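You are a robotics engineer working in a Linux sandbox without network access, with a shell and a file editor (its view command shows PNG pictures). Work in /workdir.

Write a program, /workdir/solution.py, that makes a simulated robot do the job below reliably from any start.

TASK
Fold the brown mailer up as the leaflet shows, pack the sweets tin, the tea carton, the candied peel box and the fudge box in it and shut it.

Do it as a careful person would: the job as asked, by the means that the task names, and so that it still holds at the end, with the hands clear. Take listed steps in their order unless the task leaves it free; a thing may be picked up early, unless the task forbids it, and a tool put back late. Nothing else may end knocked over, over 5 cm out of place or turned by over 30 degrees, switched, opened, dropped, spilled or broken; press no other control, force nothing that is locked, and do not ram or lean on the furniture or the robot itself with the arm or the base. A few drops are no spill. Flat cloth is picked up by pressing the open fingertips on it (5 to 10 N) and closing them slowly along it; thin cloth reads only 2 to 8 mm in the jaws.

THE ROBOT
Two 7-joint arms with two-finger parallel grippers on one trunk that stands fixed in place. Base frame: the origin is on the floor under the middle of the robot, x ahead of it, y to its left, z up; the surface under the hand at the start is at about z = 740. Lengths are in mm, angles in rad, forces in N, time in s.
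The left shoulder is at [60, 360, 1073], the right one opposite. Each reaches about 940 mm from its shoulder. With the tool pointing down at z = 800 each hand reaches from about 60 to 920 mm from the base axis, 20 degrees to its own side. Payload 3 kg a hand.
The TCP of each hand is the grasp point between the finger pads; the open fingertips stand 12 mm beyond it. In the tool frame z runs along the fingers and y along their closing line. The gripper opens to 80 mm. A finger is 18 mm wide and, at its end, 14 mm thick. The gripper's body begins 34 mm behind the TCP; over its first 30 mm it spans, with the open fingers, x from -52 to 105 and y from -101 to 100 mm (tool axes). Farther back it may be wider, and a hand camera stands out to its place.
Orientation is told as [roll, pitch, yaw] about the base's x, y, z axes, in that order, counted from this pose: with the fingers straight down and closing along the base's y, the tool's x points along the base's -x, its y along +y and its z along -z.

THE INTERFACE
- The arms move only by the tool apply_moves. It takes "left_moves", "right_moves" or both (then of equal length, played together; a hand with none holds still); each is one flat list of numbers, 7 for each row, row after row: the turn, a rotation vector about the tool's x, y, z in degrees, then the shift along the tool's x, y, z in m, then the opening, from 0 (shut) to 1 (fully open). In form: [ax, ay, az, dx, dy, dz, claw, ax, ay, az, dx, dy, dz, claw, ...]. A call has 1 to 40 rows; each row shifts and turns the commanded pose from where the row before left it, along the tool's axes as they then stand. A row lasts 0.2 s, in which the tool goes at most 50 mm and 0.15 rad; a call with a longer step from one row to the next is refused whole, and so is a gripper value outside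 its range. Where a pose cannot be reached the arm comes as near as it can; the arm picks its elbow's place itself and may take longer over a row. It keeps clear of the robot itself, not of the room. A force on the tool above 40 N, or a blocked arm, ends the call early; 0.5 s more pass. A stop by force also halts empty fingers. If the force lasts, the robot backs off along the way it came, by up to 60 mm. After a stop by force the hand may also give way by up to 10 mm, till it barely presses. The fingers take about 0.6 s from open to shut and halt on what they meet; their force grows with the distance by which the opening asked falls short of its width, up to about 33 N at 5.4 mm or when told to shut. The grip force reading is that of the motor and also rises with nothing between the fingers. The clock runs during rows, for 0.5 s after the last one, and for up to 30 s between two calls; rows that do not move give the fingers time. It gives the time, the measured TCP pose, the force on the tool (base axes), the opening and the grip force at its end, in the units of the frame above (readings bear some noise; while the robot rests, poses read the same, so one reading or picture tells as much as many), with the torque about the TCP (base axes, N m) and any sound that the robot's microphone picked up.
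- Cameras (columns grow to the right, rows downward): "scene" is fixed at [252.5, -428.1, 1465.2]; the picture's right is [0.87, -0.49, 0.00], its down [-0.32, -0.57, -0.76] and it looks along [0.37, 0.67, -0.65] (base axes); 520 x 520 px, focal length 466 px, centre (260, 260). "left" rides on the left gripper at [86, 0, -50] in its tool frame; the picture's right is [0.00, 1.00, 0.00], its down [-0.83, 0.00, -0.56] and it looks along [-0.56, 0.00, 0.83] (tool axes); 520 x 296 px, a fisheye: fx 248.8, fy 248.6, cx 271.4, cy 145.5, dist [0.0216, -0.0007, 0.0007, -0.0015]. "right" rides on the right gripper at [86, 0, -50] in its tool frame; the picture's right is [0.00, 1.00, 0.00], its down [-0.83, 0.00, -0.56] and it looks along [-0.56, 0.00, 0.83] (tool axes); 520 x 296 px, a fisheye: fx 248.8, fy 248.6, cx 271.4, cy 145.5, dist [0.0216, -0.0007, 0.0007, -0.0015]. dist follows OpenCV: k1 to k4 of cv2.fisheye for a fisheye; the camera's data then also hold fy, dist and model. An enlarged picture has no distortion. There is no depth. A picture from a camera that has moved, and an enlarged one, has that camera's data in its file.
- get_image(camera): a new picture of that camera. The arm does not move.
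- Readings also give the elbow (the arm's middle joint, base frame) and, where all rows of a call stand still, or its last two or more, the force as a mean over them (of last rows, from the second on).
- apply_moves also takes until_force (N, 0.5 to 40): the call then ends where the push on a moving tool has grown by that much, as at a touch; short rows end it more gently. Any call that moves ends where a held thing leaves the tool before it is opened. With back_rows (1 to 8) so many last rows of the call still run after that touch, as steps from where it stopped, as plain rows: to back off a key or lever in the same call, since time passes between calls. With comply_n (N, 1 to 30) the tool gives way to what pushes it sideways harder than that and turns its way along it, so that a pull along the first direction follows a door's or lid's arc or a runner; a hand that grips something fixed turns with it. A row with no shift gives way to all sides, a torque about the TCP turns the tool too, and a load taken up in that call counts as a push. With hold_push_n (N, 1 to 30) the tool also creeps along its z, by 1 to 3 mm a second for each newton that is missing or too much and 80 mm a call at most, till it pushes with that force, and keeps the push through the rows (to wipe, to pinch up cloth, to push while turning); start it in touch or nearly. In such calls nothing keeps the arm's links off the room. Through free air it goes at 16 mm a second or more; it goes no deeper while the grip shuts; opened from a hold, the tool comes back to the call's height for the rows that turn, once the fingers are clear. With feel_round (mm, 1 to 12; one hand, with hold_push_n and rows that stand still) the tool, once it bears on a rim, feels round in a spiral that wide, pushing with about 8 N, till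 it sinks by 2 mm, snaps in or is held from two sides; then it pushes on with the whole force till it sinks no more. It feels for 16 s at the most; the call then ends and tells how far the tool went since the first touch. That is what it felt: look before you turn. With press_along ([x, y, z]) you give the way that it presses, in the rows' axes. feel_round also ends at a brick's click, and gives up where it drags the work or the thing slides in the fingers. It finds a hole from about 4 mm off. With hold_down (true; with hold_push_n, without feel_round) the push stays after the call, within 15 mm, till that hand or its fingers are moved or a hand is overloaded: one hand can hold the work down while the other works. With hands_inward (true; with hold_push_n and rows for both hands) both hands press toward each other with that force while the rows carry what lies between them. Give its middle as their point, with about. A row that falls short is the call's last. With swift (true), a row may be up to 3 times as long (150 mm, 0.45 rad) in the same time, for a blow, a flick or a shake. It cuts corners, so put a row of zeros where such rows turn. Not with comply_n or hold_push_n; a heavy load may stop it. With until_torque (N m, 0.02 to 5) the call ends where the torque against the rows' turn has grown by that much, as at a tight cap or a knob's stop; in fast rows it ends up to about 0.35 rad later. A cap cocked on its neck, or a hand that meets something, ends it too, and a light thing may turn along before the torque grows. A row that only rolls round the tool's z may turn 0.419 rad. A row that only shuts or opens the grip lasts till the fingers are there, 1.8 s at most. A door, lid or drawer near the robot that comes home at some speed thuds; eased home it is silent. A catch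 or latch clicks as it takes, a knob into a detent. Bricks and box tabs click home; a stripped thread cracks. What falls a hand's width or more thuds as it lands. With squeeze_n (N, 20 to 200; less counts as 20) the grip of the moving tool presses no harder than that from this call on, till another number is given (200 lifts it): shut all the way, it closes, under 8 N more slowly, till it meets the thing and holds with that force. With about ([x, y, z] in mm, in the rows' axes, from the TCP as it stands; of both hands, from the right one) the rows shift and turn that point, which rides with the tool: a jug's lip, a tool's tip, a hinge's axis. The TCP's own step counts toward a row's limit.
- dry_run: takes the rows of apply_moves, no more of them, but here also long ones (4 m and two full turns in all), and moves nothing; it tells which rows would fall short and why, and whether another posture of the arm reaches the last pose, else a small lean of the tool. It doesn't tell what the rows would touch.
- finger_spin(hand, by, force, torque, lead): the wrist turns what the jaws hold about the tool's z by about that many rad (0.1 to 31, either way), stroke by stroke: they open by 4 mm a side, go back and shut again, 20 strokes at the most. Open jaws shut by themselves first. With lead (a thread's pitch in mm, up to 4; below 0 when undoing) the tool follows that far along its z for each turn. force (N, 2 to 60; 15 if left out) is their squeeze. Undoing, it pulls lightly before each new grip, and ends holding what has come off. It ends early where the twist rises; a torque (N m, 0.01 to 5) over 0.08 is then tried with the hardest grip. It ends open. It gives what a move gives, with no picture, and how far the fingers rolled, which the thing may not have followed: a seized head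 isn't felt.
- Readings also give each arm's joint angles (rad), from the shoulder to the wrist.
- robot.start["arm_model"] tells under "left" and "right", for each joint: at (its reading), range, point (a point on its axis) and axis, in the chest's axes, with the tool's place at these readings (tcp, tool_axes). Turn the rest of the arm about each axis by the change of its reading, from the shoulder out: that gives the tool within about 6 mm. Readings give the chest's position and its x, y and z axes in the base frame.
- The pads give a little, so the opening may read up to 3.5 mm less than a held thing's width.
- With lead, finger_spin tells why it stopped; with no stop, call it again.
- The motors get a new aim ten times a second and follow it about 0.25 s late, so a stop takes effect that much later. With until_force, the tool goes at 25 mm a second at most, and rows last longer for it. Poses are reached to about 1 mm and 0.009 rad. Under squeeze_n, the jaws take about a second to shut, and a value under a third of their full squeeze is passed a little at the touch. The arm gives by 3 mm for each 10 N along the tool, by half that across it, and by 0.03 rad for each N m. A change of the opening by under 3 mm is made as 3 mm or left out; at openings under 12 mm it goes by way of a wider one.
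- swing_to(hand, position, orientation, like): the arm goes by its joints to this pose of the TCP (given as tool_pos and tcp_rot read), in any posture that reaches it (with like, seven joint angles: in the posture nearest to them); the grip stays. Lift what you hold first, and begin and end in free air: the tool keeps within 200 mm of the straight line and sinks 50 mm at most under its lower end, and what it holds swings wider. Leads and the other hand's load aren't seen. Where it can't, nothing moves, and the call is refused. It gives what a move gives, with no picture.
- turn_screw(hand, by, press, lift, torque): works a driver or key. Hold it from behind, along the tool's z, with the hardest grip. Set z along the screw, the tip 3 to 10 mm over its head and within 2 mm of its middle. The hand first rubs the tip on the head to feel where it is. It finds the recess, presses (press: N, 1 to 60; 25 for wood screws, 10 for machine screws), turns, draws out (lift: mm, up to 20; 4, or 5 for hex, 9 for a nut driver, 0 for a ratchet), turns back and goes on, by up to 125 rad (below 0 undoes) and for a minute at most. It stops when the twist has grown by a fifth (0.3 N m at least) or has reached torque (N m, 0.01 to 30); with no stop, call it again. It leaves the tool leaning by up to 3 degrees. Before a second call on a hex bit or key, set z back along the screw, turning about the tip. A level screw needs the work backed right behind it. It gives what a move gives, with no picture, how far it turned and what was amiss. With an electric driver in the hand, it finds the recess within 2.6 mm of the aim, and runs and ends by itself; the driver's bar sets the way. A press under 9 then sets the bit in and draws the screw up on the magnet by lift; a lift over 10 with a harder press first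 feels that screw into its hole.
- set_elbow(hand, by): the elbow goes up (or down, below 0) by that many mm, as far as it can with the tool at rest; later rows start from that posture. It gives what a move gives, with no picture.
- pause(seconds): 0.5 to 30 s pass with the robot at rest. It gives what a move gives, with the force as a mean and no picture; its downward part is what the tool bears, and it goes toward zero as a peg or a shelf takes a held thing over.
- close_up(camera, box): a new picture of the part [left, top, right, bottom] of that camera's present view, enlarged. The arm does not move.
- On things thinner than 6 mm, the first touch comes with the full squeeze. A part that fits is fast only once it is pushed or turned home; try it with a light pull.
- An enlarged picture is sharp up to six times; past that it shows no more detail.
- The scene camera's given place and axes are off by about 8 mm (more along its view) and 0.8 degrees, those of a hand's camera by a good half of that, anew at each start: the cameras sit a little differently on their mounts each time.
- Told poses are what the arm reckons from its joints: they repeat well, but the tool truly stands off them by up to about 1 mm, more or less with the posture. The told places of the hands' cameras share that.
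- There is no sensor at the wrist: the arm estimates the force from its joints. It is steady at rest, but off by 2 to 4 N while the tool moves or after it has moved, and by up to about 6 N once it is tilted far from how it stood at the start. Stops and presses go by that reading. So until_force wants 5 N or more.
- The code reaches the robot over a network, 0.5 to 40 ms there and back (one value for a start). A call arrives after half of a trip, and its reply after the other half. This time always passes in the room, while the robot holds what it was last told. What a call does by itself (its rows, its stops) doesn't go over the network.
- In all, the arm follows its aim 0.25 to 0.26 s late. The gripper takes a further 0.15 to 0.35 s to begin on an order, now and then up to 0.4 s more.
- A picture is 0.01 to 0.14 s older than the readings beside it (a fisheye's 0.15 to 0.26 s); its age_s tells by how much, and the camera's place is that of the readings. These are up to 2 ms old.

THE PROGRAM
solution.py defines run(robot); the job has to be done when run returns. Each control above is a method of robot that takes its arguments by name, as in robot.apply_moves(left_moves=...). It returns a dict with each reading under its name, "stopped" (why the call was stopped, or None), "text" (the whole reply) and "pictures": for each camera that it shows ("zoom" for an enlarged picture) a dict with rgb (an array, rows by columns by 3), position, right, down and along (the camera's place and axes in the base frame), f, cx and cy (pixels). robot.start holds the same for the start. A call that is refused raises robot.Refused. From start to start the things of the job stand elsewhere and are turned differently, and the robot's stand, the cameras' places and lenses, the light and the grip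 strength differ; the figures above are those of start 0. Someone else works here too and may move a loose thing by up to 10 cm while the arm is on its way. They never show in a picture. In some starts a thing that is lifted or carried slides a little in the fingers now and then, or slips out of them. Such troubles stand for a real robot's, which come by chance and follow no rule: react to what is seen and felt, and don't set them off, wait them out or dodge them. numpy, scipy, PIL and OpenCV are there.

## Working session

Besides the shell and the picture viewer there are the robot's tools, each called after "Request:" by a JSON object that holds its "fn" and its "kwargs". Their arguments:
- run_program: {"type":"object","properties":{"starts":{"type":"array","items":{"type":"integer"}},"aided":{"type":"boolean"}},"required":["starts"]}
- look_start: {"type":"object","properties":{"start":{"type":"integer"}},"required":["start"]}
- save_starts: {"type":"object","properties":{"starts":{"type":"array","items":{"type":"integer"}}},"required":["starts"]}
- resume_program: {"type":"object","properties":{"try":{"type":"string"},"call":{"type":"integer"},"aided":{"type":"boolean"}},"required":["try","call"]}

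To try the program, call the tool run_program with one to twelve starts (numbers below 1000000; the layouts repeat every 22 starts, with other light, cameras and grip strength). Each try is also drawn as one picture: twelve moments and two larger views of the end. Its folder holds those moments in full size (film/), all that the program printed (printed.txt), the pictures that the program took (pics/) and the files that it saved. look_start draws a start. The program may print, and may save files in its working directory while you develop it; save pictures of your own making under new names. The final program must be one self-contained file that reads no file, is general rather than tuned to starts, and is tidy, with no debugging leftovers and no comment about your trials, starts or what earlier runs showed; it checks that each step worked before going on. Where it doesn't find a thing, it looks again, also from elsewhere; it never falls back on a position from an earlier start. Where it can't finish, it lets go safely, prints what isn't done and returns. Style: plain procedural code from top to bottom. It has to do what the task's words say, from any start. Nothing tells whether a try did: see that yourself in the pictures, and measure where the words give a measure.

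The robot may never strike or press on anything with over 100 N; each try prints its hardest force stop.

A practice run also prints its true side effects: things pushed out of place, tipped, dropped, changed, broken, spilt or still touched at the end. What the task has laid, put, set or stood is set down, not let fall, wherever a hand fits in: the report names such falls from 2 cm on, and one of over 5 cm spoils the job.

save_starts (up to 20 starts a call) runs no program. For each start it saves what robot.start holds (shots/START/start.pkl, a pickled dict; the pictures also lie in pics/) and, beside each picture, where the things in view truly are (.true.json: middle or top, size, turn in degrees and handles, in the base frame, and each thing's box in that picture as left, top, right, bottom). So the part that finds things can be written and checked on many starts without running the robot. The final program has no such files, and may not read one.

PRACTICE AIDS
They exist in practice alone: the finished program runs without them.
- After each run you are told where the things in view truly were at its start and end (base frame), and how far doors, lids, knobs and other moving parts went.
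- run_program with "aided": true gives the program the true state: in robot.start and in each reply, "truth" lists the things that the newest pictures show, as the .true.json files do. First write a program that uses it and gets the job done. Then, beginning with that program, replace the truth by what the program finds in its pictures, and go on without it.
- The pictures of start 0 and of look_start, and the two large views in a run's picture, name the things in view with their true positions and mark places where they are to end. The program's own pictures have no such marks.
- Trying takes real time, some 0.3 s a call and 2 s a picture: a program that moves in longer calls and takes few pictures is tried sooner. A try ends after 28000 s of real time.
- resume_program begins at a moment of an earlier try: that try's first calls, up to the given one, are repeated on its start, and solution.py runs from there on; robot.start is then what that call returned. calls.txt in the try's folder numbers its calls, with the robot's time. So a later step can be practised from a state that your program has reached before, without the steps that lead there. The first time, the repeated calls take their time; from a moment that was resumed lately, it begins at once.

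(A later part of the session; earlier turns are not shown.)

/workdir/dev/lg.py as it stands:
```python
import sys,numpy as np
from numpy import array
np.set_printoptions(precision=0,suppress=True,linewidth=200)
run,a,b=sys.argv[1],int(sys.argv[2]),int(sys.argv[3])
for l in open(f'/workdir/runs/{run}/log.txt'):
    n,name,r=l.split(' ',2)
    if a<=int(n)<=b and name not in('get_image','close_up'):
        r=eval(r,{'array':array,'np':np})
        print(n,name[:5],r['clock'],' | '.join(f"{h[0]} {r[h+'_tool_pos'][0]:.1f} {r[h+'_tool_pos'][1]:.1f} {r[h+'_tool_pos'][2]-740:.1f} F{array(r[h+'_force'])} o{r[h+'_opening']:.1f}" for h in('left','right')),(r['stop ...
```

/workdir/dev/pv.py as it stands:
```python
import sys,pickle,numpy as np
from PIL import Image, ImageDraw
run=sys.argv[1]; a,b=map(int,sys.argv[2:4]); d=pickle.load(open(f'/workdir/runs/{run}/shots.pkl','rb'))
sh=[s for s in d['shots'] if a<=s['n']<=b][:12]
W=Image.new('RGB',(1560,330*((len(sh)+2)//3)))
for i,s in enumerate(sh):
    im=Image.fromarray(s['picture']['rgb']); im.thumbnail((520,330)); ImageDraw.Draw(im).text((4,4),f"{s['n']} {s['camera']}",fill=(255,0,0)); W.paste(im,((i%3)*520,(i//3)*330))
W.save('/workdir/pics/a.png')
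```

Request:
{"fn": "run_program", "kwargs": {"starts": [32,33,36,37], "aided": true}}

```text
start 32: the program ran to its end; ended at 870 s after 512 calls; force stops 0; side effects: none; picture: runs/109_start32/film.png
truly, at the start (base frame, mm): brown mailer middle [486.0, 69.0, 741.0], turned -112.0 degrees; sweets tin middle [458.0, 417.0, 750.0], turned -6.0 degrees; brown mailer inside top [490.0, 68.0, 743.0], turned -112.0 degrees; tea carton middle [593.0, 450.0, 750.0], turned -167.0 degrees; candied peel box middle [608.0, 343.0, 749.0], turned 64.0 degrees; fudge box middle [752.0, 388.0, 750.0], turned 167.0 degrees; brown mailer back wall middle [571.0, 36.0, 741.0], turned to -0.0 degrees (shut 90.0, open 0.0); brown mailer right outer wall middle [440.0, -47.0, 741.0], turned to -0.0 degrees (shut 90.0, open 0.0); brown mailer front wall middle [402.0, 103.0, 741.0], turned to 0.0 degrees (shut 90.0, open 0.0); brown mailer right back ear middle [527.0, -71.0, 741.0], turned to 0.0 degrees (shut 90.0, open 0.0); brown mailer right wall top middle [428.0, -79.0, 741.0], turned to 0.0 degrees (shut 90.0, open 0.0); brown mailer right front ear middle [361.0, -6.0, 741.0], turned to -0.0 degrees (shut 90.0, open 0.0); brown mailer left outer wall middle [532.0, 186.0, 741.0], turned to -0.0 degrees (shut 90.0, open 0.0); brown mailer right inner wall middle [415.0, -111.0, 741.0], turned to 0.0 degrees (shut 90.0, open 0.0); brown mailer left back ear middle [612.0, 145.0, 741.0], turned to 0.0 degrees (shut 90.0, open 0.0); brown mailer lid middle [653.0, 4.0, 741.0], turned to -0.0 degrees (shut 90.0, open 0.0)
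truly, at the end (base frame, mm): brown mailer left wall top middle [503.0, 159.0, 805.0], turned to 78.6 degrees (shut 90.0, open 0.0); brown mailer right wall top middle [496.0, -21.0, 805.0], turned to 79.6 degrees (shut 90.0, open 0.0); holder side middle [421.0, -235.0, 766.0], turned -90.0 degrees; holder side middle [467.0, -242.0, 766.0], turned -90.0 degrees; holder side middle [375.0, -235.0, 766.0], turned -90.0 degrees; brown mailer left outer wall middle [503.0, 162.0, 773.0], turned to 89.7 degrees (shut 90.0, open 0.0); brown mailer right outer wall middle [496.0, -25.0, 773.0], turned to 89.6 degrees (shut 90.0, open 0.0); brown mailer left lid wing middle [503.0, 149.0, 780.0], turned to 94.6 degrees (shut 90.0, open 0.0); brown mailer left inner wall middle [503.0, 155.0, 775.0], turned to 100.6 degrees (shut 90.0, open 0.0); brown mailer right inner wall middle [497.0, -18.0, 775.0], turned to 99.6 degrees (shut 90.0, open 0.0); brown mailer lid middle [500.0, 69.0, 803.0], turned to 90.1 degrees (shut 90.0, open 0.0); brown mailer front wall middle [440.0, 71.0, 773.0], turned to 89.2 degrees (shut 90.0, open 0.0); napkin middle [687.0, -234.0, 757.0], its own corners [[698.0, -245.0, 741.0], [718.0, -320.0, 769.0], [576.0, -338.0, 741.0], [616.0, -159.0, 741.0]], 29% lying open; napkin holder middle [503.0, -470.0, 747.0], turned -90.0 degrees; lemon peg middle [680.0, -450.0, 774.0], turned -90.0 degrees
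truly, parts that move: brown mailer back wall turns from 90 (shut) to 0 (open) degrees: -0 at the start, -0 to 137.7 on the way, 91.2 at the end; brown mailer right outer wall turns from 90 (shut) to 0 (open) degrees: -0 at the start, -0.4 to 90.4 on the way, 89.6 at the end; brown mailer front wall turns from 90 (shut) to 0 (open) degrees: 0 at the start, 0 to 148.8 on the way, 89.2 at the end; brown mailer right back ear turns from 90 (shut) to 0 (open) degrees: 0 at the start, -4.6 to 130.2 on the way, 89.5 at the end; brown mailer right wall top turns from 90 (shut) to 0 (open) degrees: 0 at the start, -0.4 to 98.2 on the way, 79.6 at the end; brown mailer right front ear turns from 90 (shut) to 0 (open) degrees: -0 at the start, -35.6 to 142.7 on the way, 89.5 at the end; brown mailer left outer wall turns from 90 (shut) to 0 (open) degrees: -0 at the start, -0 to 90.4 on the way, 89.7 at the end; brown mailer right inner wall turns from 90 (shut) to 0 (open) degrees: 0 at the start, -0.1 to 108.2 on the way, 99.6 at the end
[13] survey (485.4,69.3,-111.7)   | off -0.0,-0.7,0.3 {'swe': (459, 416, -6), 'tea': (593, 447, 13), 'can': (608, 341, 65), 'fud': (750, 386, 163)}
[35] q0.85 [ 486.   71. -111.]   | off -0.8,-0.9,-0.4
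--0@35 [56] q0.81 [409.  89. -91.]   | off 0.4,-0.5,0.1
(nolook r 75) [83] q0.79 86    | off -0.5,-0.3,-0.5
--1@83    STOP 94 apply_moves stopped in row 6 (right hand): the held thing left the tool; the commanded pose is now the
While breaking the back crease: stopped in row 6 (right hand): the held thing left the tool.
[103] q0.79 1    | off -0.1,-0.4,-0.6
[125] q0.81 10    | off -0.0,-0.8,-0.7 tilt 10
--2@125 [149] q0.82 77    | off -0.5,-0.6,0.0
--3@149 [176] q0.82 73 80    | off 0.6,-0.8,-0.2
--4@176 [203] q0.78 77 83    | off 0.3,-0.8,0.0
--5@203 [221] q0.78 [490.  70. -90.]   | off 0.3,-0.9,-0.2
[257] q0.64 90  c2  | off -0.8,0.0,-0.4
--6@257 [288] q0.67 90  c2  | off -0.1,-0.8,-0.9
--7@288    STOP 344 apply_moves stopped in row 8 (left hand): the held thing left the tool; the commanded pose is now the 
While packing the tea carton: stopped in row 8 (left hand): the held thing left the tool.
[354] q0.68 [482.  68. -91.] c2  | off 0.6,-0.2,-0.9
REFUSED swing_to it found no way there; nothing moved
REFUSED swing_to it found no way there; nothing moved
REFUSED swing_to it found no way there; nothing moved
(nolook l 391) While packing the fudge box: the right hand has no clear way to its next place.
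[417] q0.64 [482.  68. -91.] c2  | off 0.5,-0.2,-0.9
--8@417 [442] q0.68 97    | off 0.5,-0.3,-0.5
--9@442 [467] q0.68 97    | off 0.9,0.3,-0.4
--10@467 [486] q0.65 52    | off 0.3,-0.5,-0.1
--11@486 [509] q0.71 86 87    | off 0.5,-1.2,-0.7
The mailer is folded, packed and shut.
real 1627 cpu 100 clock 869.5

start 33: the program ran to its end; ended at 779 s after 456 calls; force stops 0; side effects: none; picture: runs/109_start33/film.png
truly, at the start (base frame, mm): brown mailer middle [373.0, 152.0, 741.0], turned -101.0 degrees; sweets tin middle [634.0, 483.0, 750.0], turned -75.0 degrees; brown mailer inside top [377.0, 152.0, 743.0], turned -101.0 degrees; tea carton middle [682.0, 384.0, 750.0], turned -118.0 degrees; candied peel box middle [470.0, 471.0, 749.0], turned 93.0 degrees; fudge box middle [543.0, 373.0, 750.0], turned 20.0 degrees; brown mailer right back ear middle [439.0, 21.0, 741.0], turned to 0.0 degrees (shut 90.0, open 0.0); brown mailer right lid wing middle [530.0, 15.0, 741.0], turned to 0.0 degrees (shut 90.0, open 0.0); brown mailer back wall middle [462.0, 135.0, 741.0], turned to -0.0 degrees (shut 90.0, open 0.0); brown mailer lid middle [550.0, 118.0, 741.0], turned to -0.0 degrees (shut 90.0, open 0.0); brown mailer right outer wall middle [350.0, 30.0, 741.0], turned to -0.0 degrees (shut 90.0, open 0.0); brown mailer right wall top middle [343.0, -5.0, 741.0], turned to 0.0 degrees (shut 90.0, open 0.0); brown mailer left inner wall middle [410.0, 343.0, 741.0], turned to 0.0 degrees (shut 90.0, open 0.0); brown mailer tuck flap middle [633.0, 102.0, 741.0], turned to -0.0 degrees (shut 90.0, open 0.0); brown mailer right inner wall middle [337.0, -38.0, 741.0], turned to 0.0 degrees (shut 90.0, open 0.0); brown mailer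 left wall top middle [404.0, 309.0, 741.0], turned to 0.0 degrees (shut 90.0, open 0.0)
truly, at the end (base frame, mm): brown mailer middle [477.0, 31.0, 741.0], turned -91.0 degrees; holder side middle [417.0, -235.0, 766.0], turned -90.0 degrees; holder side middle [371.0, -235.0, 766.0], turned -90.0 degrees; brown mailer left wall top middle [479.0, 121.0, 805.0], turned to 79.9 degrees (shut 90.0, open 0.0); brown mailer right wall top middle [476.0, -59.0, 805.0], turned to 79.3 degrees (shut 90.0, open 0.0); holder side middle [325.0, -235.0, 766.0], turned -90.0 degrees; brown mailer left front ear middle [445.0, 122.0, 772.0], turned to 89.5 degrees (shut 90.0, open 0.0); brown mailer left outer wall middle [479.0, 125.0, 773.0], turned to 89.6 degrees (shut 90.0, open 0.0); brown mailer right outer wall middle [476.0, -62.0, 773.0], turned to 89.7 degrees (shut 90.0, open 0.0); brown mailer left inner wall middle [479.0, 118.0, 775.0], turned to 99.3 degrees (shut 90.0, open 0.0); brown mailer right inner wall middle [476.0, -55.0, 775.0], turned to 99.9 degrees (shut 90.0, open 0.0); brown mailer lid middle [477.0, 31.0, 803.0], turned to 90.2 degrees (shut 90.0, open 0.0); napkin middle [622.0, -208.0, 757.0], its own corners [[635.0, -227.0, 740.0], [663.0, -304.0, 768.0], [517.0, -308.0, 741.0], [539.0, -131.0, 741.0]], 32% lying open; brown mailer tuck flap middle [421.0, 32.0, 774.0], turned to 89.4 degrees (shut 90.0, open 0.0); brown mailer front wall middle [418.0, 32.0, 773.0], turned to 89.2 degrees (shut 90.0, open 0.0); napkin holder middle [453.0, -470.0, 747.0], turned -90.0 degrees
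truly, parts that move: brown mailer right back ear turns from 90 (shut) to 0 (open) degrees: 0 at the start, -5.4 to 131.2 on the way, 89.5 at the end; brown mailer right lid wing turns from 90 (shut) to 0 (open) degrees: 0 at the start, 0 to 167.3 on the way, 97.5 at the end; brown mailer back wall turns from 90 (shut) to 0 (open) degrees: -0 at the start, -0 to 138.2 on the way, 91.2 at the end; brown mailer lid turns from 90 (shut) to 0 (open) degrees: -0 at the start, -1.4 to 90.2 on the way, 90.2 at the end; brown mailer right outer wall turns from 90 (shut) to 0 (open) degrees: -0 at the start, -0.7 to 90.4 on the way, 89.7 at the end; brown mailer right wall top turns from 90 (shut) to 0 (open) degrees: 0 at the start, -0.4 to 98.3 on the way, 79.3 at the end; brown mailer left inner wall turns from 90 (shut) to 0 (open) degrees: 0 at the start, 0 to 108.2 on the way, 99.3 at the end; brown mailer tuck flap turns from 90 (shut) to 0 (open) degrees: -0 at the start, -1 to 89.4 on the way, 89.4 at the end
[13] survey (372.2,152.5,-101.0)   | off -0.3,-0.9,0.0 {'swe': (634, 483, 104), 'tea': (681, 383, 62), 'can': (470, 469, 93), 'fud': (542, 372, 20)}
--0@13 [35] q0.81 [356. 128. -91.]   | off 0.1,-1.4,0.3
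(nolook r 55) [63] q0.81 85    | off -0.2,-0.9,-0.4
--1@63 [85] q0.79 9    | off 0.5,-1.4,-0.5 tilt 9
--2@85 [109] q0.81 78    | off 0.4,-0.8,0.2
--3@109 [127] q0.75 [ 454.  108. -114.]   | off 1.2,-1.4,-0.0
[154] q0.79 76 80    | off 0.4,-0.7,-0.4
--4@154 [171] q0.80 [456.  89. -98.]   | off -0.2,-1.4,-0.5
[197] q0.76 74 80    | off -0.2,-1.0,-0.1
--5@197 [233] q0.69 90  c2  | off -0.9,-1.3,0.1
--6@233 [264] q0.69 90  c2  | off -0.7,-0.2,0.1
--7@264 [346] q0.67 [451.  89. -98.] c2  | off -0.2,0.1,0.1
--8@346 [364] q0.69 [471.  31. -90.]   | off 0.1,-0.9,-0.2
[389] q0.69 102    | off 0.5,-0.9,0.2
--9@389 [414] q0.72 97    | off -0.5,-1.0,-0.2
--10@414 [433] q0.65 51    | off 0.4,-0.5,-0.0
--11@433 [456] q0.74 87 86    | off 0.2,-0.6,0.1
The mailer is folded, packed and shut.
real 1440 cpu 97 clock 778.9

start 36: the program ran to its end; ended at 731 s after 437 calls; force stops 0; side effects: none; picture: runs/109_start36/film.png
truly, at the start (base frame, mm): brown mailer middle [468.0, 124.0, 741.0], turned -109.0 degrees; sweets tin middle [412.0, 448.0, 750.0], turned -130.0 degrees; brown mailer inside top [472.0, 122.0, 743.0], turned -109.0 degrees; tea carton middle [711.0, 418.0, 750.0], turned -86.0 degrees; candied peel box middle [599.0, 446.0, 749.0], turned 144.0 degrees; fudge box middle [690.0, 531.0, 750.0], turned 75.0 degrees; brown mailer back wall middle [554.0, 94.0, 741.0], turned to -0.0 degrees (shut 90.0, open 0.0); brown mailer right outer wall middle [427.0, 6.0, 741.0], turned to -0.0 degrees (shut 90.0, open 0.0); brown mailer right back ear middle [514.0, -15.0, 741.0], turned to 0.0 degrees (shut 90.0, open 0.0); brown mailer right wall top middle [415.0, -27.0, 741.0], turned to 0.0 degrees (shut 90.0, open 0.0); brown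 mailer front wall middle [383.0, 153.0, 741.0], turned to 0.0 degrees (shut 90.0, open 0.0); brown mailer right front ear middle [345.0, 43.0, 741.0], turned to -0.0 degrees (shut 90.0, open 0.0); brown mailer right inner wall middle [404.0, -60.0, 741.0], turned to 0.0 degrees (shut 90.0, open 0.0); brown mailer lid middle [637.0, 65.0, 741.0], turned to -0.0 degrees (shut 90.0, open 0.0); brown mailer right lid wing middle [603.0, -35.0, 741.0], turned to 0.0 degrees (shut 90.0, open 0.0); brown mailer left back ear middle [590.0, 204.0, 741.0], turned to 0.0 degrees (shut 90.0, open 0.0)
truly, at the end (base frame, mm): brown mailer middle [520.0, 131.0, 741.0], turned -104.0 degrees; candied peel box middle [596.0, 445.0, 749.0], turned 143.0 degrees; brown mailer right wall top middle [498.0, 44.0, 805.0], turned to 80.1 degrees (shut 90.0, open 0.0); brown mailer left wall top middle [542.0, 218.0, 805.0], turned to 79.7 degrees (shut 90.0, open 0.0); holder side middle [421.0, -185.0, 766.0], turned -90.0 degrees; holder side middle [375.0, -185.0, 766.0], turned -90.0 degrees; holder side middle [467.0, -185.0, 766.0], turned -90.0 degrees; brown mailer right outer wall middle [497.0, 40.0, 773.0], turned to 89.6 degrees (shut 90.0, open 0.0); brown mailer left outer wall middle [543.0, 222.0, 773.0], turned to 89.6 degrees (shut 90.0, open 0.0); brown mailer right inner wall middle [499.0, 47.0, 775.0], turned to 99.2 degrees (shut 90.0, open 0.0); brown mailer right lid wing middle [501.0, 54.0, 779.0], turned to 96.0 degrees (shut 90.0, open 0.0); brown mailer left inner wall middle [541.0, 215.0, 775.0], turned to 99.6 degrees (shut 90.0, open 0.0); brown mailer lid middle [520.0, 131.0, 802.0], turned to 91.1 degrees (shut 90.0, open 0.0); brown mailer front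 wall middle [462.0, 146.0, 773.0], turned to 89.2 degrees (shut 90.0, open 0.0); brown mailer tuck flap middle [465.0, 145.0, 772.0], turned to 88.5 degrees (shut 90.0, open 0.0); brown mailer back wall middle [576.0, 117.0, 773.0], turned to 91.2 degrees (shut 90.0, open 0.0)
truly, parts that move: brown mailer back wall turns from 90 (shut) to 0 (open) degrees: -0 at the start, -0 to 138.8 on the way, 91.2 at the end; brown mailer right outer wall turns from 90 (shut) to 0 (open) degrees: -0 at the start, -0.4 to 90.4 on the way, 89.6 at the end; brown mailer right back ear turns from 90 (shut) to 0 (open) degrees: 0 at the start, -6.4 to 131.5 on the way, 89.5 at the end; brown mailer right wall top turns from 90 (shut) to 0 (open) degrees: 0 at the start, -0.4 to 98.2 on the way, 80.1 at the end; brown mailer front wall turns from 90 (shut) to 0 (open) degrees: 0 at the start, 0 to 148.9 on the way, 89.2 at the end; brown mailer right front ear turns from 90 (shut) to 0 (open) degrees: -0 at the start, -35.8 to 143.1 on the way, 89.5 at the end; brown mailer right inner wall turns from 90 (shut) to 0 (open) degrees: 0 at the start, -0.1 to 108 on the way, 99.2 at the end; brown mailer lid turns from 90 (shut) to 0 (open) degrees: -0 at the start, -1.5 to 91.1 on the way, 91.1 at the end
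[13] survey (466.8,124.7,-109.0)   | off -0.3,-1.3,-0.0 {'swe': (411, 447, 50), 'tea': (709, 418, 94), 'can': (596, 445, 144), 'fud': (687, 530, 76)}
--0@13 [34] q0.80 [407. 132. -89.]   | off -0.2,-0.6,0.6
(nolook r 53) [61] q0.76 85    | off -1.3,0.2,0.1
--1@61 [83] q0.78 18    | off -0.9,-3.1,-0.0 tilt 18
--2@83 [100] q0.77 [409. 173. -80.]   | off -0.3,-4.4,0.6 tilt 19
[123] q0.84 79    | off -0.9,-0.3,0.4
--3@123 [141] q0.83 [ 507.  133. -103.]   | off -1.1,-0.7,-0.3
[168] q0.80 73 81    | off -1.1,-0.8,0.3
--4@168 [194] q0.78 76 84    | off -0.9,-0.8,-0.3
--5@194 [231] q0.70 90  c2  | off -2.1,0.3,0.0
--6@231 [262] q0.72 90  c2  | off -0.8,-0.4,-0.1
--7@262    STOP 271 apply_moves stopped in row 4 (left hand): the held thing left the tool; the commanded pose is now the 
While packing the candied peel box: stopped in row 4 (left hand): the held thing left the tool.
[279] q0.73 [ 506.  135. -103.] c2  | off -0.8,-0.4,-0.0
[342] q0.72 [ 506.  135. -103.] c2  | off -1.0,-0.6,-0.2
--8@342 [367] q0.72 95    | off -1.0,-0.2,-0.1
--9@367 [392] q0.74 98    | off -0.6,-0.1,-0.7
--10@392 [411] q0.67 49    | off -1.1,-0.6,-0.4
--11@411 [437] q0.73 87 87    | off -1.2,-0.8,-0.2
The mailer is folded, packed and shut.
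real 1389 cpu 92 clock 731.2

start 37: the program ran to its end; ended at 862 s after 494 calls; force stops 0; side effects: none; picture: runs/109_start37/film.png
truly, at the start (base frame, mm): brown mailer middle [418.0, 155.0, 741.0], turned -92.0 degrees; sweets tin middle [337.0, 406.0, 750.0], turned -115.0 degrees; brown mailer inside top [422.0, 155.0, 743.0], turned -92.0 degrees; tea carton middle [447.0, 463.0, 750.0], turned 132.0 degrees; candied peel box middle [666.0, 384.0, 749.0], turned 106.0 degrees; fudge box middle [552.0, 399.0, 750.0], turned -94.0 degrees; brown mailer lid middle [597.0, 149.0, 741.0], turned to -0.0 degrees (shut 90.0, open 0.0); brown mailer right lid wing middle [595.0, 44.0, 741.0], turned to 0.0 degrees (shut 90.0, open 0.0); brown mailer back wall middle [509.0, 152.0, 741.0], turned to -0.0 degrees (shut 90.0, open 0.0); brown mailer tuck flap middle [683.0, 146.0, 741.0], turned to -0.0 degrees (shut 90.0, open 0.0); brown mailer right back ear middle [503.0, 36.0, 741.0], turned to 0.0 degrees (shut 90.0, open 0.0); brown mailer left lid wing middle [601.0, 254.0, 741.0], turned to 0.0 degrees (shut 90.0, open 0.0); leaflet middle [846.0, 140.0, 873.0], turned -89.0 degrees; brown mailer left back ear middle [511.0, 268.0, 741.0], turned to 0.0 degrees (shut 90.0, open 0.0); brown mailer right outer wall middle [414.0, 30.0, 741.0], turned to -0.0 degrees (shut 90.0, open 0.0); brown mailer right wall top middle [413.0, -5.0, 741.0], turned to 0.0 degrees (shut 90.0, open 0.0)
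truly, at the end (base frame, mm): brown mailer middle [502.0, 11.0, 741.0], turned -88.0 degrees; holder side middle [417.0, -235.0, 766.0], turned -90.0 degrees; brown mailer right wall top middle [505.0, -79.0, 805.0], turned to 77.7 degrees (shut 90.0, open 0.0); brown mailer left wall top middle [499.0, 102.0, 805.0], turned to 79.5 degrees (shut 90.0, open 0.0); holder side middle [371.0, -235.0, 766.0], turned -90.0 degrees; brown mailer right front ear middle [472.0, -80.0, 772.0], turned to 89.5 degrees (shut 90.0, open 0.0); brown mailer left front ear middle [466.0, 100.0, 772.0], turned to 89.5 degrees (shut 90.0, open 0.0); brown mailer right outer wall middle [506.0, -82.0, 773.0], turned to 89.7 degrees (shut 90.0, open 0.0); brown mailer left outer wall middle [499.0, 105.0, 773.0], turned to 89.7 degrees (shut 90.0, open 0.0); brown mailer right lid wing middle [505.0, -69.0, 780.0], turned to 94.5 degrees (shut 90.0, open 0.0); brown mailer right inner wall middle [505.0, -75.0, 775.0], turned to 101.5 degrees (shut 90.0, open 0.0); holder side middle [325.0, -235.0, 766.0], turned -90.0 degrees; brown mailer left lid wing middle [500.0, 92.0, 780.0], turned to 94.7 degrees (shut 90.0, open 0.0); brown mailer left inner wall middle [500.0, 98.0, 775.0], turned to 99.7 degrees (shut 90.0, open 0.0); napkin middle [622.0, -208.0, 757.0], its own corners [[635.0, -227.0, 740.0], [663.0, -304.0, 768.0], [517.0, -308.0, 741.0], [539.0, -131.0, 741.0]], 32% lying open; brown mailer lid middle [503.0, 11.0, 803.0], turned to 90.3 degrees (shut 90.0, open 0.0)
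truly, parts that move: brown mailer lid turns from 90 (shut) to 0 (open) degrees: -0 at the start, -1.2 to 90.3 on the way, 90.3 at the end; brown mailer right lid wing turns from 90 (shut) to 0 (open) degrees: 0 at the start, 0 to 165 on the way, 94.5 at the end; brown mailer back wall turns from 90 (shut) to 0 (open) degrees: -0 at the start, -0 to 138.5 on the way, 91.2 at the end; brown mailer tuck flap turns from 90 (shut) to 0 (open) degrees: -0 at the start, -1.1 to 89.6 on the way, 89.3 at the end; brown mailer right back ear turns from 90 (shut) to 0 (open) degrees: 0 at the start, -5.9 to 130.8 on the way, 89.5 at the end; brown mailer left lid wing turns from 90 (shut) to 0 (open) degrees: 0 at the start, 0 to 164.6 on the way, 94.7 at the end; brown mailer left back ear turns from 90 (shut) to 0 (open) degrees: 0 at the start, -5.9 to 131.8 on the way, 89.5 at the end; brown mailer right outer wall turns from 90 (shut) to 0 (open) degrees: -0 at the start, -0.5 to 90.4 on the way, 89.7 at the end
[11] survey (416.8,155.0,-91.8)   | off 0.0,-1.2,0.2 {'swe': (336, 406, 65), 'tea': (446, 462, 133), 'can': (666, 383, 106), 'fud': (552, 400, 86)}
--0@11 [33] q0.81 [360. 128. -90.]   | off 0.1,-0.7,0.2
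(nolook r 53) [61] q0.83 85    | off 0.4,-1.0,-0.3
--1@61 [83] q0.81 18    | off -0.4,-3.5,0.5 tilt 17
--2@83 [107] q0.82 78    | off -0.7,-0.2,0.3
--3@107 [125] q0.70 [519. 127. -97.]   | off 0.7,-0.1,0.2
[151] q0.76 73 82    | off 0.3,-0.3,-0.3
--4@151 [177] q0.75 76 82    | off -0.7,-0.5,0.1
--5@177 [194] q0.76 [484. 129. -97.]   | off -0.6,-0.5,0.1
[230] q0.72 90  c2  | off -1.7,0.2,0.1
--6@230 [261] q0.68 90  c2  | off -1.5,-0.4,-0.0
--7@261 While packing the tea carton: it does not lie as it did.
(nolook l 344) While packing the tea carton: the right hand has no clear way to its next place.
(nolook l 345) While packing the tea carton: the right hand has no clear way to its next place.
[381] q0.68 [477. 130. -97.] c2  | off -1.0,-0.6,-0.1
--8@381 [401] q0.69 [497.  13. -89.]   | off -0.6,-1.0,-0.0
[426] q0.68 96    | off -0.8,-1.1,0.3
--9@426 [451] q0.70 95    | off -1.2,-0.4,0.2
--10@451 [471] q0.72 48    | off -0.6,-0.6,-0.1
--11@471 [494] q0.70 91 96    | off -1.1,-0.9,-0.1
The mailer is folded, packed and shut.
real 1622 cpu 115 clock 861.5
```

```bash
cd /workdir; python3 dev/lg.py 109_start36 262 280; python3 dev/pv.py 109_start36 266 280; echo; python3 dev/lg.py 109_start32 378 400; echo;  python3 dev/lg.py 109_start37 325 352; sed -n 1,40p dev/p8.py; cat dev/p2.py
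```

```text
263 swing 457.5 l 510.6 364.8 241.3 F[ 0. -1. -1.] o79.8 | r 405.8 -73.8 241.2 F[ 1. -1.  0.] o80.1  
264 swing 459.5 l 593.7 447.9 112.0 F[ 0.  0. -0.] o79.8 | r 406.0 -73.8 241.1 F[ 1. -1.  1.] o80.1  
265 apply 460.9 l 593.6 447.9 112.0 F[ 0.  0. -0.] o65.8 | r 405.9 -73.8 241.1 F[ 1. -1.  1.] o80.1  
266 pause 461.9 l 593.6 447.9 112.0 F[ 0.  0. -0.] o65.8 | r 405.9 -73.8 241.1 F[ 0. -1.  1.] o80.1  
268 apply 465.4 l 588.4 451.0 45.5 F[-1.  1.  1.] o65.8 | r 405.9 -73.8 241.1 F[ 0. -1.  1.] o80.1  
269 apply 467.0 l 594.4 447.5 21.7 F[-1.  1.  0.] o65.8 | r 405.9 -73.8 241.1 F[ 0. -1.  1.] o80.1  
270 apply 468.8 l 594.3 447.5 21.2 F[1. 0. 1.] o43.4 | r 405.9 -73.8 241.1 F[ 0. -1.  1.] o80.1  
271 apply 470.3 l 564.6 390.2 57.3 F[ 0. -0.  0.] o0.0 | r 405.9 -73.6 241.1 F[ 1.  0. -0.] o80.1 stopped in row 4 (left hand):  
272 apply 471.6 l 549.5 396.8 115.2 F[0. 1. 0.] o0.0 | r 406.0 -73.5 241.1 F[ 1.  0. -0.] o80.1  
273 swing 474.1 l 508.0 365.7 241.4 F[ 0. -0. -0.] o0.0 | r 405.8 -73.4 241.2 F[ 1. -1. -0.] o80.1  
274 apply 475.6 l 508.2 365.6 241.2 F[ 0. -0. -0.] o80.1 | r 406.0 -73.4 241.1 F[ 1. -1. -0.] o80.1  
275 swing 476.6 l 508.2 365.6 241.1 F[ 0. -0. -0.] o80.1 | r 406.0 -73.4 241.1 F[ 1. -1. -1.] o80.1  
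276 pause 477.6 l 508.2 365.6 241.2 F[ 0. -0. -0.] o80.1 | r 406.0 -73.4 241.1 F[ 1. -1. -0.] o80.1  
280 swing 479.9 l 508.2 365.6 241.1 F[ 0. -0. -0.] o80.1 | r 406.0 -73.4 241.1 F[ 1. -1. -0.] o80.1  

378 apply 657.5 l 174.8 440.3 392.1 F[ 0.  0. -0.] o79.9 | r 465.3 221.9 103.7 F[-1.  0. -1.] o50.2  
379 apply 661.4 l 174.8 440.3 392.0 F[ 0.  0. -0.] o79.9 | r 464.5 222.5 183.8 F[-1.  1.  0.] o50.2  
380 swing 666.2 l 174.8 440.5 392.0 F[ 0.  0. -2.] o79.9 | r 426.6 -153.9 320.6 F[-0.  1.  0.] o50.2  
381 apply 667.7 l 174.5 440.4 392.3 F[-0.  1. -1.] o79.9 | r 425.9 -153.8 241.1 F[-1.  1. -1.] o80.1  
382 swing 671.3 l 576.8 192.5 359.3 F[ 3.  0. -1.] o79.9 | r 426.8 -154.0 240.7 F[-0.  1. -0.] o80.1  
383 swing 673.5 l 699.2 384.9 112.7 F[2. 3. 1.] o79.9 | r 426.8 -153.8 240.7 F[-0.  1. -1.] o80.1  
384 apply 675.4 l 699.1 384.8 112.7 F[2. 3. 1.] o0.0 | r 426.8 -153.8 240.7 F[-0.  1. -1.] o80.1  
385 pause 676.4 l 699.1 384.8 112.7 F[2. 3. 1.] o0.0 | r 426.8 -153.8 240.7 F[-0.  1. -1.] o80.1  
387 apply 679.9 l 734.1 386.7 56.6 F[1. 1. 1.] o0.0 | r 426.7 -153.8 240.7 F[-0.  1. -2.] o80.1  
388 apply 681.6 l 745.0 386.7 36.9 F[1. 2. 2.] o0.0 | r 426.8 -153.8 240.7 F[-0.  1. -2.] o80.1  
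389 apply 683.7 l 746.6 386.7 34.8 F[0. 1. 6.] o0.0 | r 426.7 -153.8 240.7 F[-0.  1. -2.] o80.1  
390 apply 690.2 l 466.4 286.2 34.9 F[4. 0. 7.] o0.0 | r 426.8 -153.8 240.7 F[-0.  1. -2.] o80.1  
391 apply 691.5 l 420.6 285.0 113.6 F[ 2. -0. -1.] o0.0 | r 426.8 -153.9 240.6 F[-0. -0. -2.] o80.1  
392 apply 693.8 l 391.0 284.8 165.3 F[3. 1. 0.] o0.0 | r 427.0 -153.8 240.6 F[-0. -1. -2.] o80.1  
393 swing 695.2 l 390.6 284.8 165.8 F[ 2.  1. -0.] o0.0 | r 426.8 -153.7 240.7 F[-1.  0. -1.] o80.1  
394 swing 697.7 l 467.2 287.4 111.7 F[1. 1. 2.] o0.0 | r 426.8 -153.9 240.7 F[-2.  0. -0.] o80.1  
395 apply 699.2 l 467.1 286.5 111.8 F[2. 1. 1.] o65.8 | r 426.8 -153.8 240.7 F[-2.  0. -0.] o80.1  
396 pause 700.2 l 467.1 286.5 111.8 F[1. 1. 1.] o65.8 | r 426.8 -153.8 240.7 F[-2.  0. -0.] o80.1  
398 apply 703.7 l 462.3 289.9 44.9 F[ 2. -0.  2.] o65.8 | r 426.8 -153.8 240.7 F[-2. -1.  0.] o80.1  
399 apply 705.3 l 468.6 287.9 21.5 F[-1.  0. -0.] o65.8 | r 426.8 -153.7 240.7 F[-2. -1.  0.] o80.1  
400 apply 707.1 l 468.8 287.9 21.2 F[-1. -0. -0.] o43.4 | r 426.8 -153.8 240.7 F[-2. -0.  0.] o80.1  

325 apply 581.0 l 480.5 318.3 57.9 F[-1. -0. -2.] o43.4 | r 398.9 -90.5 240.9 F[ 1. -0. -1.] o80.0  
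326 pause 582.0 l 480.8 318.3 57.9 F[-1.  0. -2.] o43.4 | r 398.9 -90.5 240.9 F[ 1.  0. -1.] o80.0  
329 apply 584.3 l 473.3 94.1 106.3 F[-2. -1. -2.] o43.4 | r 399.2 -90.3 240.8 F[ 1.  1. -1.] o80.0  
330 apply 586.9 l 473.9 93.8 57.5 F[-2. -1. -3.] o43.4 | r 399.1 -90.5 240.9 F[1. 1. 0.] o80.0  
331 apply 589.0 l 474.5 93.5 47.2 F[-2. -0. -0.] o43.4 | r 399.1 -90.5 240.9 F[1. 1. 0.] o80.0 stopped in row 6 (left hand):  
332 apply 590.3 l 474.5 93.4 47.2 F[-2. -0. -1.] o50.4 | r 399.1 -90.6 240.8 F[1. 1. 0.] o80.0  
333 apply 591.6 l 452.2 106.4 127.2 F[-1. -1. -1.] o50.4 | r 399.2 -90.6 240.8 F[ 0.  1. -1.] o80.0  
334 apply 593.3 l 478.0 278.2 102.8 F[-1. -1. -1.] o50.4 | r 399.1 -90.5 240.8 F[ 1.  1. -0.] o80.0  
335 swing 599.8 l 478.0 277.9 102.7 F[-1. -2. -1.] o50.4 | r 398.1 -91.6 240.9 F[0. 0. 0.] o80.0  
336 swing 601.9 l 427.2 446.8 113.9 F[1. 1. 1.] o50.4 | r 398.2 -91.5 240.9 F[ 1.  1. -0.] o80.0  
337 apply 603.6 l 427.3 446.7 114.1 F[ 2. -1.  2.] o0.0 | r 398.1 -91.6 240.9 F[0. 1. 0.] o80.0  
338 pause 604.6 l 427.3 446.7 114.1 F[ 2. -0.  1.] o0.0 | r 398.1 -91.6 240.9 F[0. 1. 0.] o80.0  
340 apply 608.0 l 403.9 468.2 56.9 F[ 1. -1.  1.] o0.0 | r 398.0 -91.6 240.9 F[0. 1. 0.] o80.0  
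341 apply 609.8 l 396.7 475.3 37.2 F[1. 0. 2.] o0.0 | r 398.1 -91.6 240.9 F[0. 1. 0.] o80.0  
342 apply 611.9 l 396.1 476.4 34.7 F[ 0. -1.  9.] o0.0 | r 398.0 -91.7 240.9 F[0. 1. 0.] o80.0  
343 apply 615.2 l 337.5 356.7 34.5 F[ 1. -0.  5.] o0.0 | r 398.1 -91.7 240.9 F[1. 0. 0.] o80.0  
344 apply 616.5 l 367.1 326.7 115.5 F[ 2. -1.  0.] o0.0 | r 398.2 -91.7 240.8 F[ 1. -0. -1.] o80.0  
345 apply 619.1 l 386.4 307.4 168.7 F[1. 0. 1.] o0.0 | r 398.2 -91.6 240.9 F[ 1. -0. -1.] o80.0  
346 apply 621.8 l 406.5 287.0 221.4 F[ 1. -1.  0.] o0.0 | r 398.1 -91.6 240.9 F[ 1. -0. -1.] o80.0  
347 swing 628.5 l 406.3 287.1 221.0 F[ 1. -1.  0.] o0.0 | r 398.1 -91.6 240.9 F[ 1. -0. -1.] o80.0  
348 swing 630.6 l 380.1 372.4 114.4 F[-1.  0.  0.] o0.0 | r 398.2 -91.5 240.9 F[ 1. -1. -1.] o80.0  
349 pause 631.6 l 380.0 372.4 114.4 F[-1.  0.  0.] o0.0 | r 398.1 -91.5 240.9 F[ 1. -1. -1.] o80.0  
351 apply 635.1 l 350.9 366.8 56.5 F[-1.  1.  1.] o0.0 | r 398.0 -91.6 240.9 F[ 2. -0. -2.] o80.0  
352 apply 636.8 l 341.2 363.8 36.9 F[0. 1. 0.] o0.0 | r 398.1 -91.6 240.9 F[ 2. -0. -2.] o80.0  
import sys; args=sys.argv[1:]; sys.argv=sys.argv[:1]; __name__='x'
exec(open('/workdir/dev/p2.py').read())
from numpy import array
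def calls(run):
    for l in open(f'/workdir/runs/{run}/log.txt'):
        n,name,r=l.split(' ',2)
        if name not in('get_image','close_up'): yield int(n),name,eval(r,{'array':array,'np':np})
def state_at(d,n):
    k=max(k for k in d['states'] if k<=n); st=pickle.loads(d['states'][k])[1]
    for a,b in st.items(): setattr(S,a,b)
if args:
  run=args[0]; ns=list(map(int,args[1:]))
  d=load_run(run); V=views_of(d,d['shots'][:5]); state_at(d,ns[0])
  print('table',S.table[:3,3],heading(S.table))
  ims=[ortho(v,S.table,*MAP) for v in V]
  im=np.full((*S.free.shape,3),200,np.uint8); im[:75]=120
  for k,c in (('wall',(255,0,0)),('tall',(255,0,255)),('low',(0,0,255)),('goods',(0,160,0))): im[S.layers[k][1]==0]=c
  m=footprint(S.mailer,S.table,*MAP); im[(m>0)&(cv2.erode(m,np.ones((3,3)))==0)]=0
  for n,name,r in calls(run):
    if n in ns:
        S.reply=r; S.gap={h:r[h+'_opening'] for h in HANDS}
        (a,ra),(b,rb)=arm_now('left'),arm_now('right'); dd=np.linalg.norm(a[:,None]-b,axis=2)-ra[:,None]-rb
        print(n,'arms',round(dd.min()),np.unravel_index(dd.argmin(),dd.shape),[k for k in r if 'lean' in k])
        for h in HANDS:
            mm,rr=arm_now(h)
            for L in ('wall','tall'):
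                g=room_gap(mm,(L,))-rr; print('  ',h,L,int(g.min()),int(g.argmin()),mm[g.argmin()])
            for p,q in zip(seen_from(S.table,mm),rr): cv2.circle(im,(int((p[1]-MAP[1][0])/4),int((p[0]-MAP[0][0])/4)),int(q/4),(0,0,0),1)
  save([im]+ims,3)
exec(open('/workdir/dev/common.py').read())
def setup(i):
    import glob
    run=os.path.basename(sorted(glob.glob(f'/workdir/runs/07[2-9]_start{i}'))[0])
    d=load_run(run); V=views_of(d,d['shots'][:5])
    S.mailer=search(V[:3],'mailer',flat(0,0,0),((100,1050),(-750,750),6))[0][0]
    S.mailer=fit(V[:3], S.mailer, dict(x=30, y=30, yaw=10), (30, 20, 12, 6, 3), CAMERAS)[0]
    S.mailer,q=fit(V,S.mailer,dict(x=10,y=10,yaw=3),(8,5,3,2,2),CAMERAS)
    S.table=find_table(V); map_room(V); S.working, S.holding, S.packed, S.piles, S.mishaps = 'left', None, [], {1: 3, -1: 3}, []; return V
def picture(states):
    im=np.full((*S.free.shape,3),200,np.uint8); im[:75]=120
    for k,c in (('wall',(255,0,0)),('tall',(255,0,255)),('low',(0,0,255)),('goods',(0,160,0))): im[S.layers[k][1]==0]=c
    for st,c in zip(states,[(120,80,30),(255,255,0),(0,255,255),(255,255,255),(0,0,0),(255,128,0),(128,0,255),(0,100,100)]):
        m=footprint(st,S.table,*MAP); im[(m>0)&(cv2.erode(m,np.ones((3,3)))==0)]=c
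    return im[40:230,100:]
if __name__=='__main__':
  ims=[]
  for i in map(int,sys.argv[1:]):
    setup(i); sts=[S.mailer]; t0=time.time()
    p,c=spot_at_edge(); print(i,spot(S.mailer),'edge',p,round(c,1),round(time.time()-t0)); S.mailer=put(S.mailer,p); sts.append(S.mailer)
    for k,step in enumerate(STEPS):
        ah=outlook(k); cost=sum(easiest_way(s,st)[0]+(in_the_way(spot(st),outline(st),8) if k else 0) for s,st,b in ah if b)
        if 0<k and cost>2.5:
            t0=time.time(); p,c=spot_for(k); S.mailer=put(S.mailer,p); sts.append(S.mailer)
            print(f'   {step.name}: {cost:.1f} -> slide',p,f'{c:.1f} ({time.time()-t0:.0f}s)',f'{easiest_way(step,S.mailer)[0]:.1f}')
        elif cost>1: print(f'   {step.name}: {cost:.1f}')
        if not step.creases:
            t0=time.time()
            left=list(GOODS)
            for _ in range(9):
                if not left: break
                pl={n:without(n,carrying) for n in left}; n=min(left,key=lambda n:pl[n][0]); c=pl[n]
                fs={m:without(m,drawing) for m in left} if c[0]>4 else {n:(np.inf,)}
                m=min(fs,key=lambda m:fs[m][0]); f=fs[m]
                if f[0]+1<c[0]: print('      fetch',m,spot(S.goods[m]),round(f[0],1),f[1:4],spot(f[4]),round(time.time()-t0)); S.goods[m]=f[4]
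                else: print('      ',n,spot(S.goods[n]),round(c[0],1),c[1:3]); left.remove(n); del S.goods[n]
        S.mailer=after(step,S.mailer)
    ims.append(cv2.resize(picture(sts),None,fx=1.5,fy=1.5,interpolation=cv2.INTER_NEAREST))
  save(ims,3)
```

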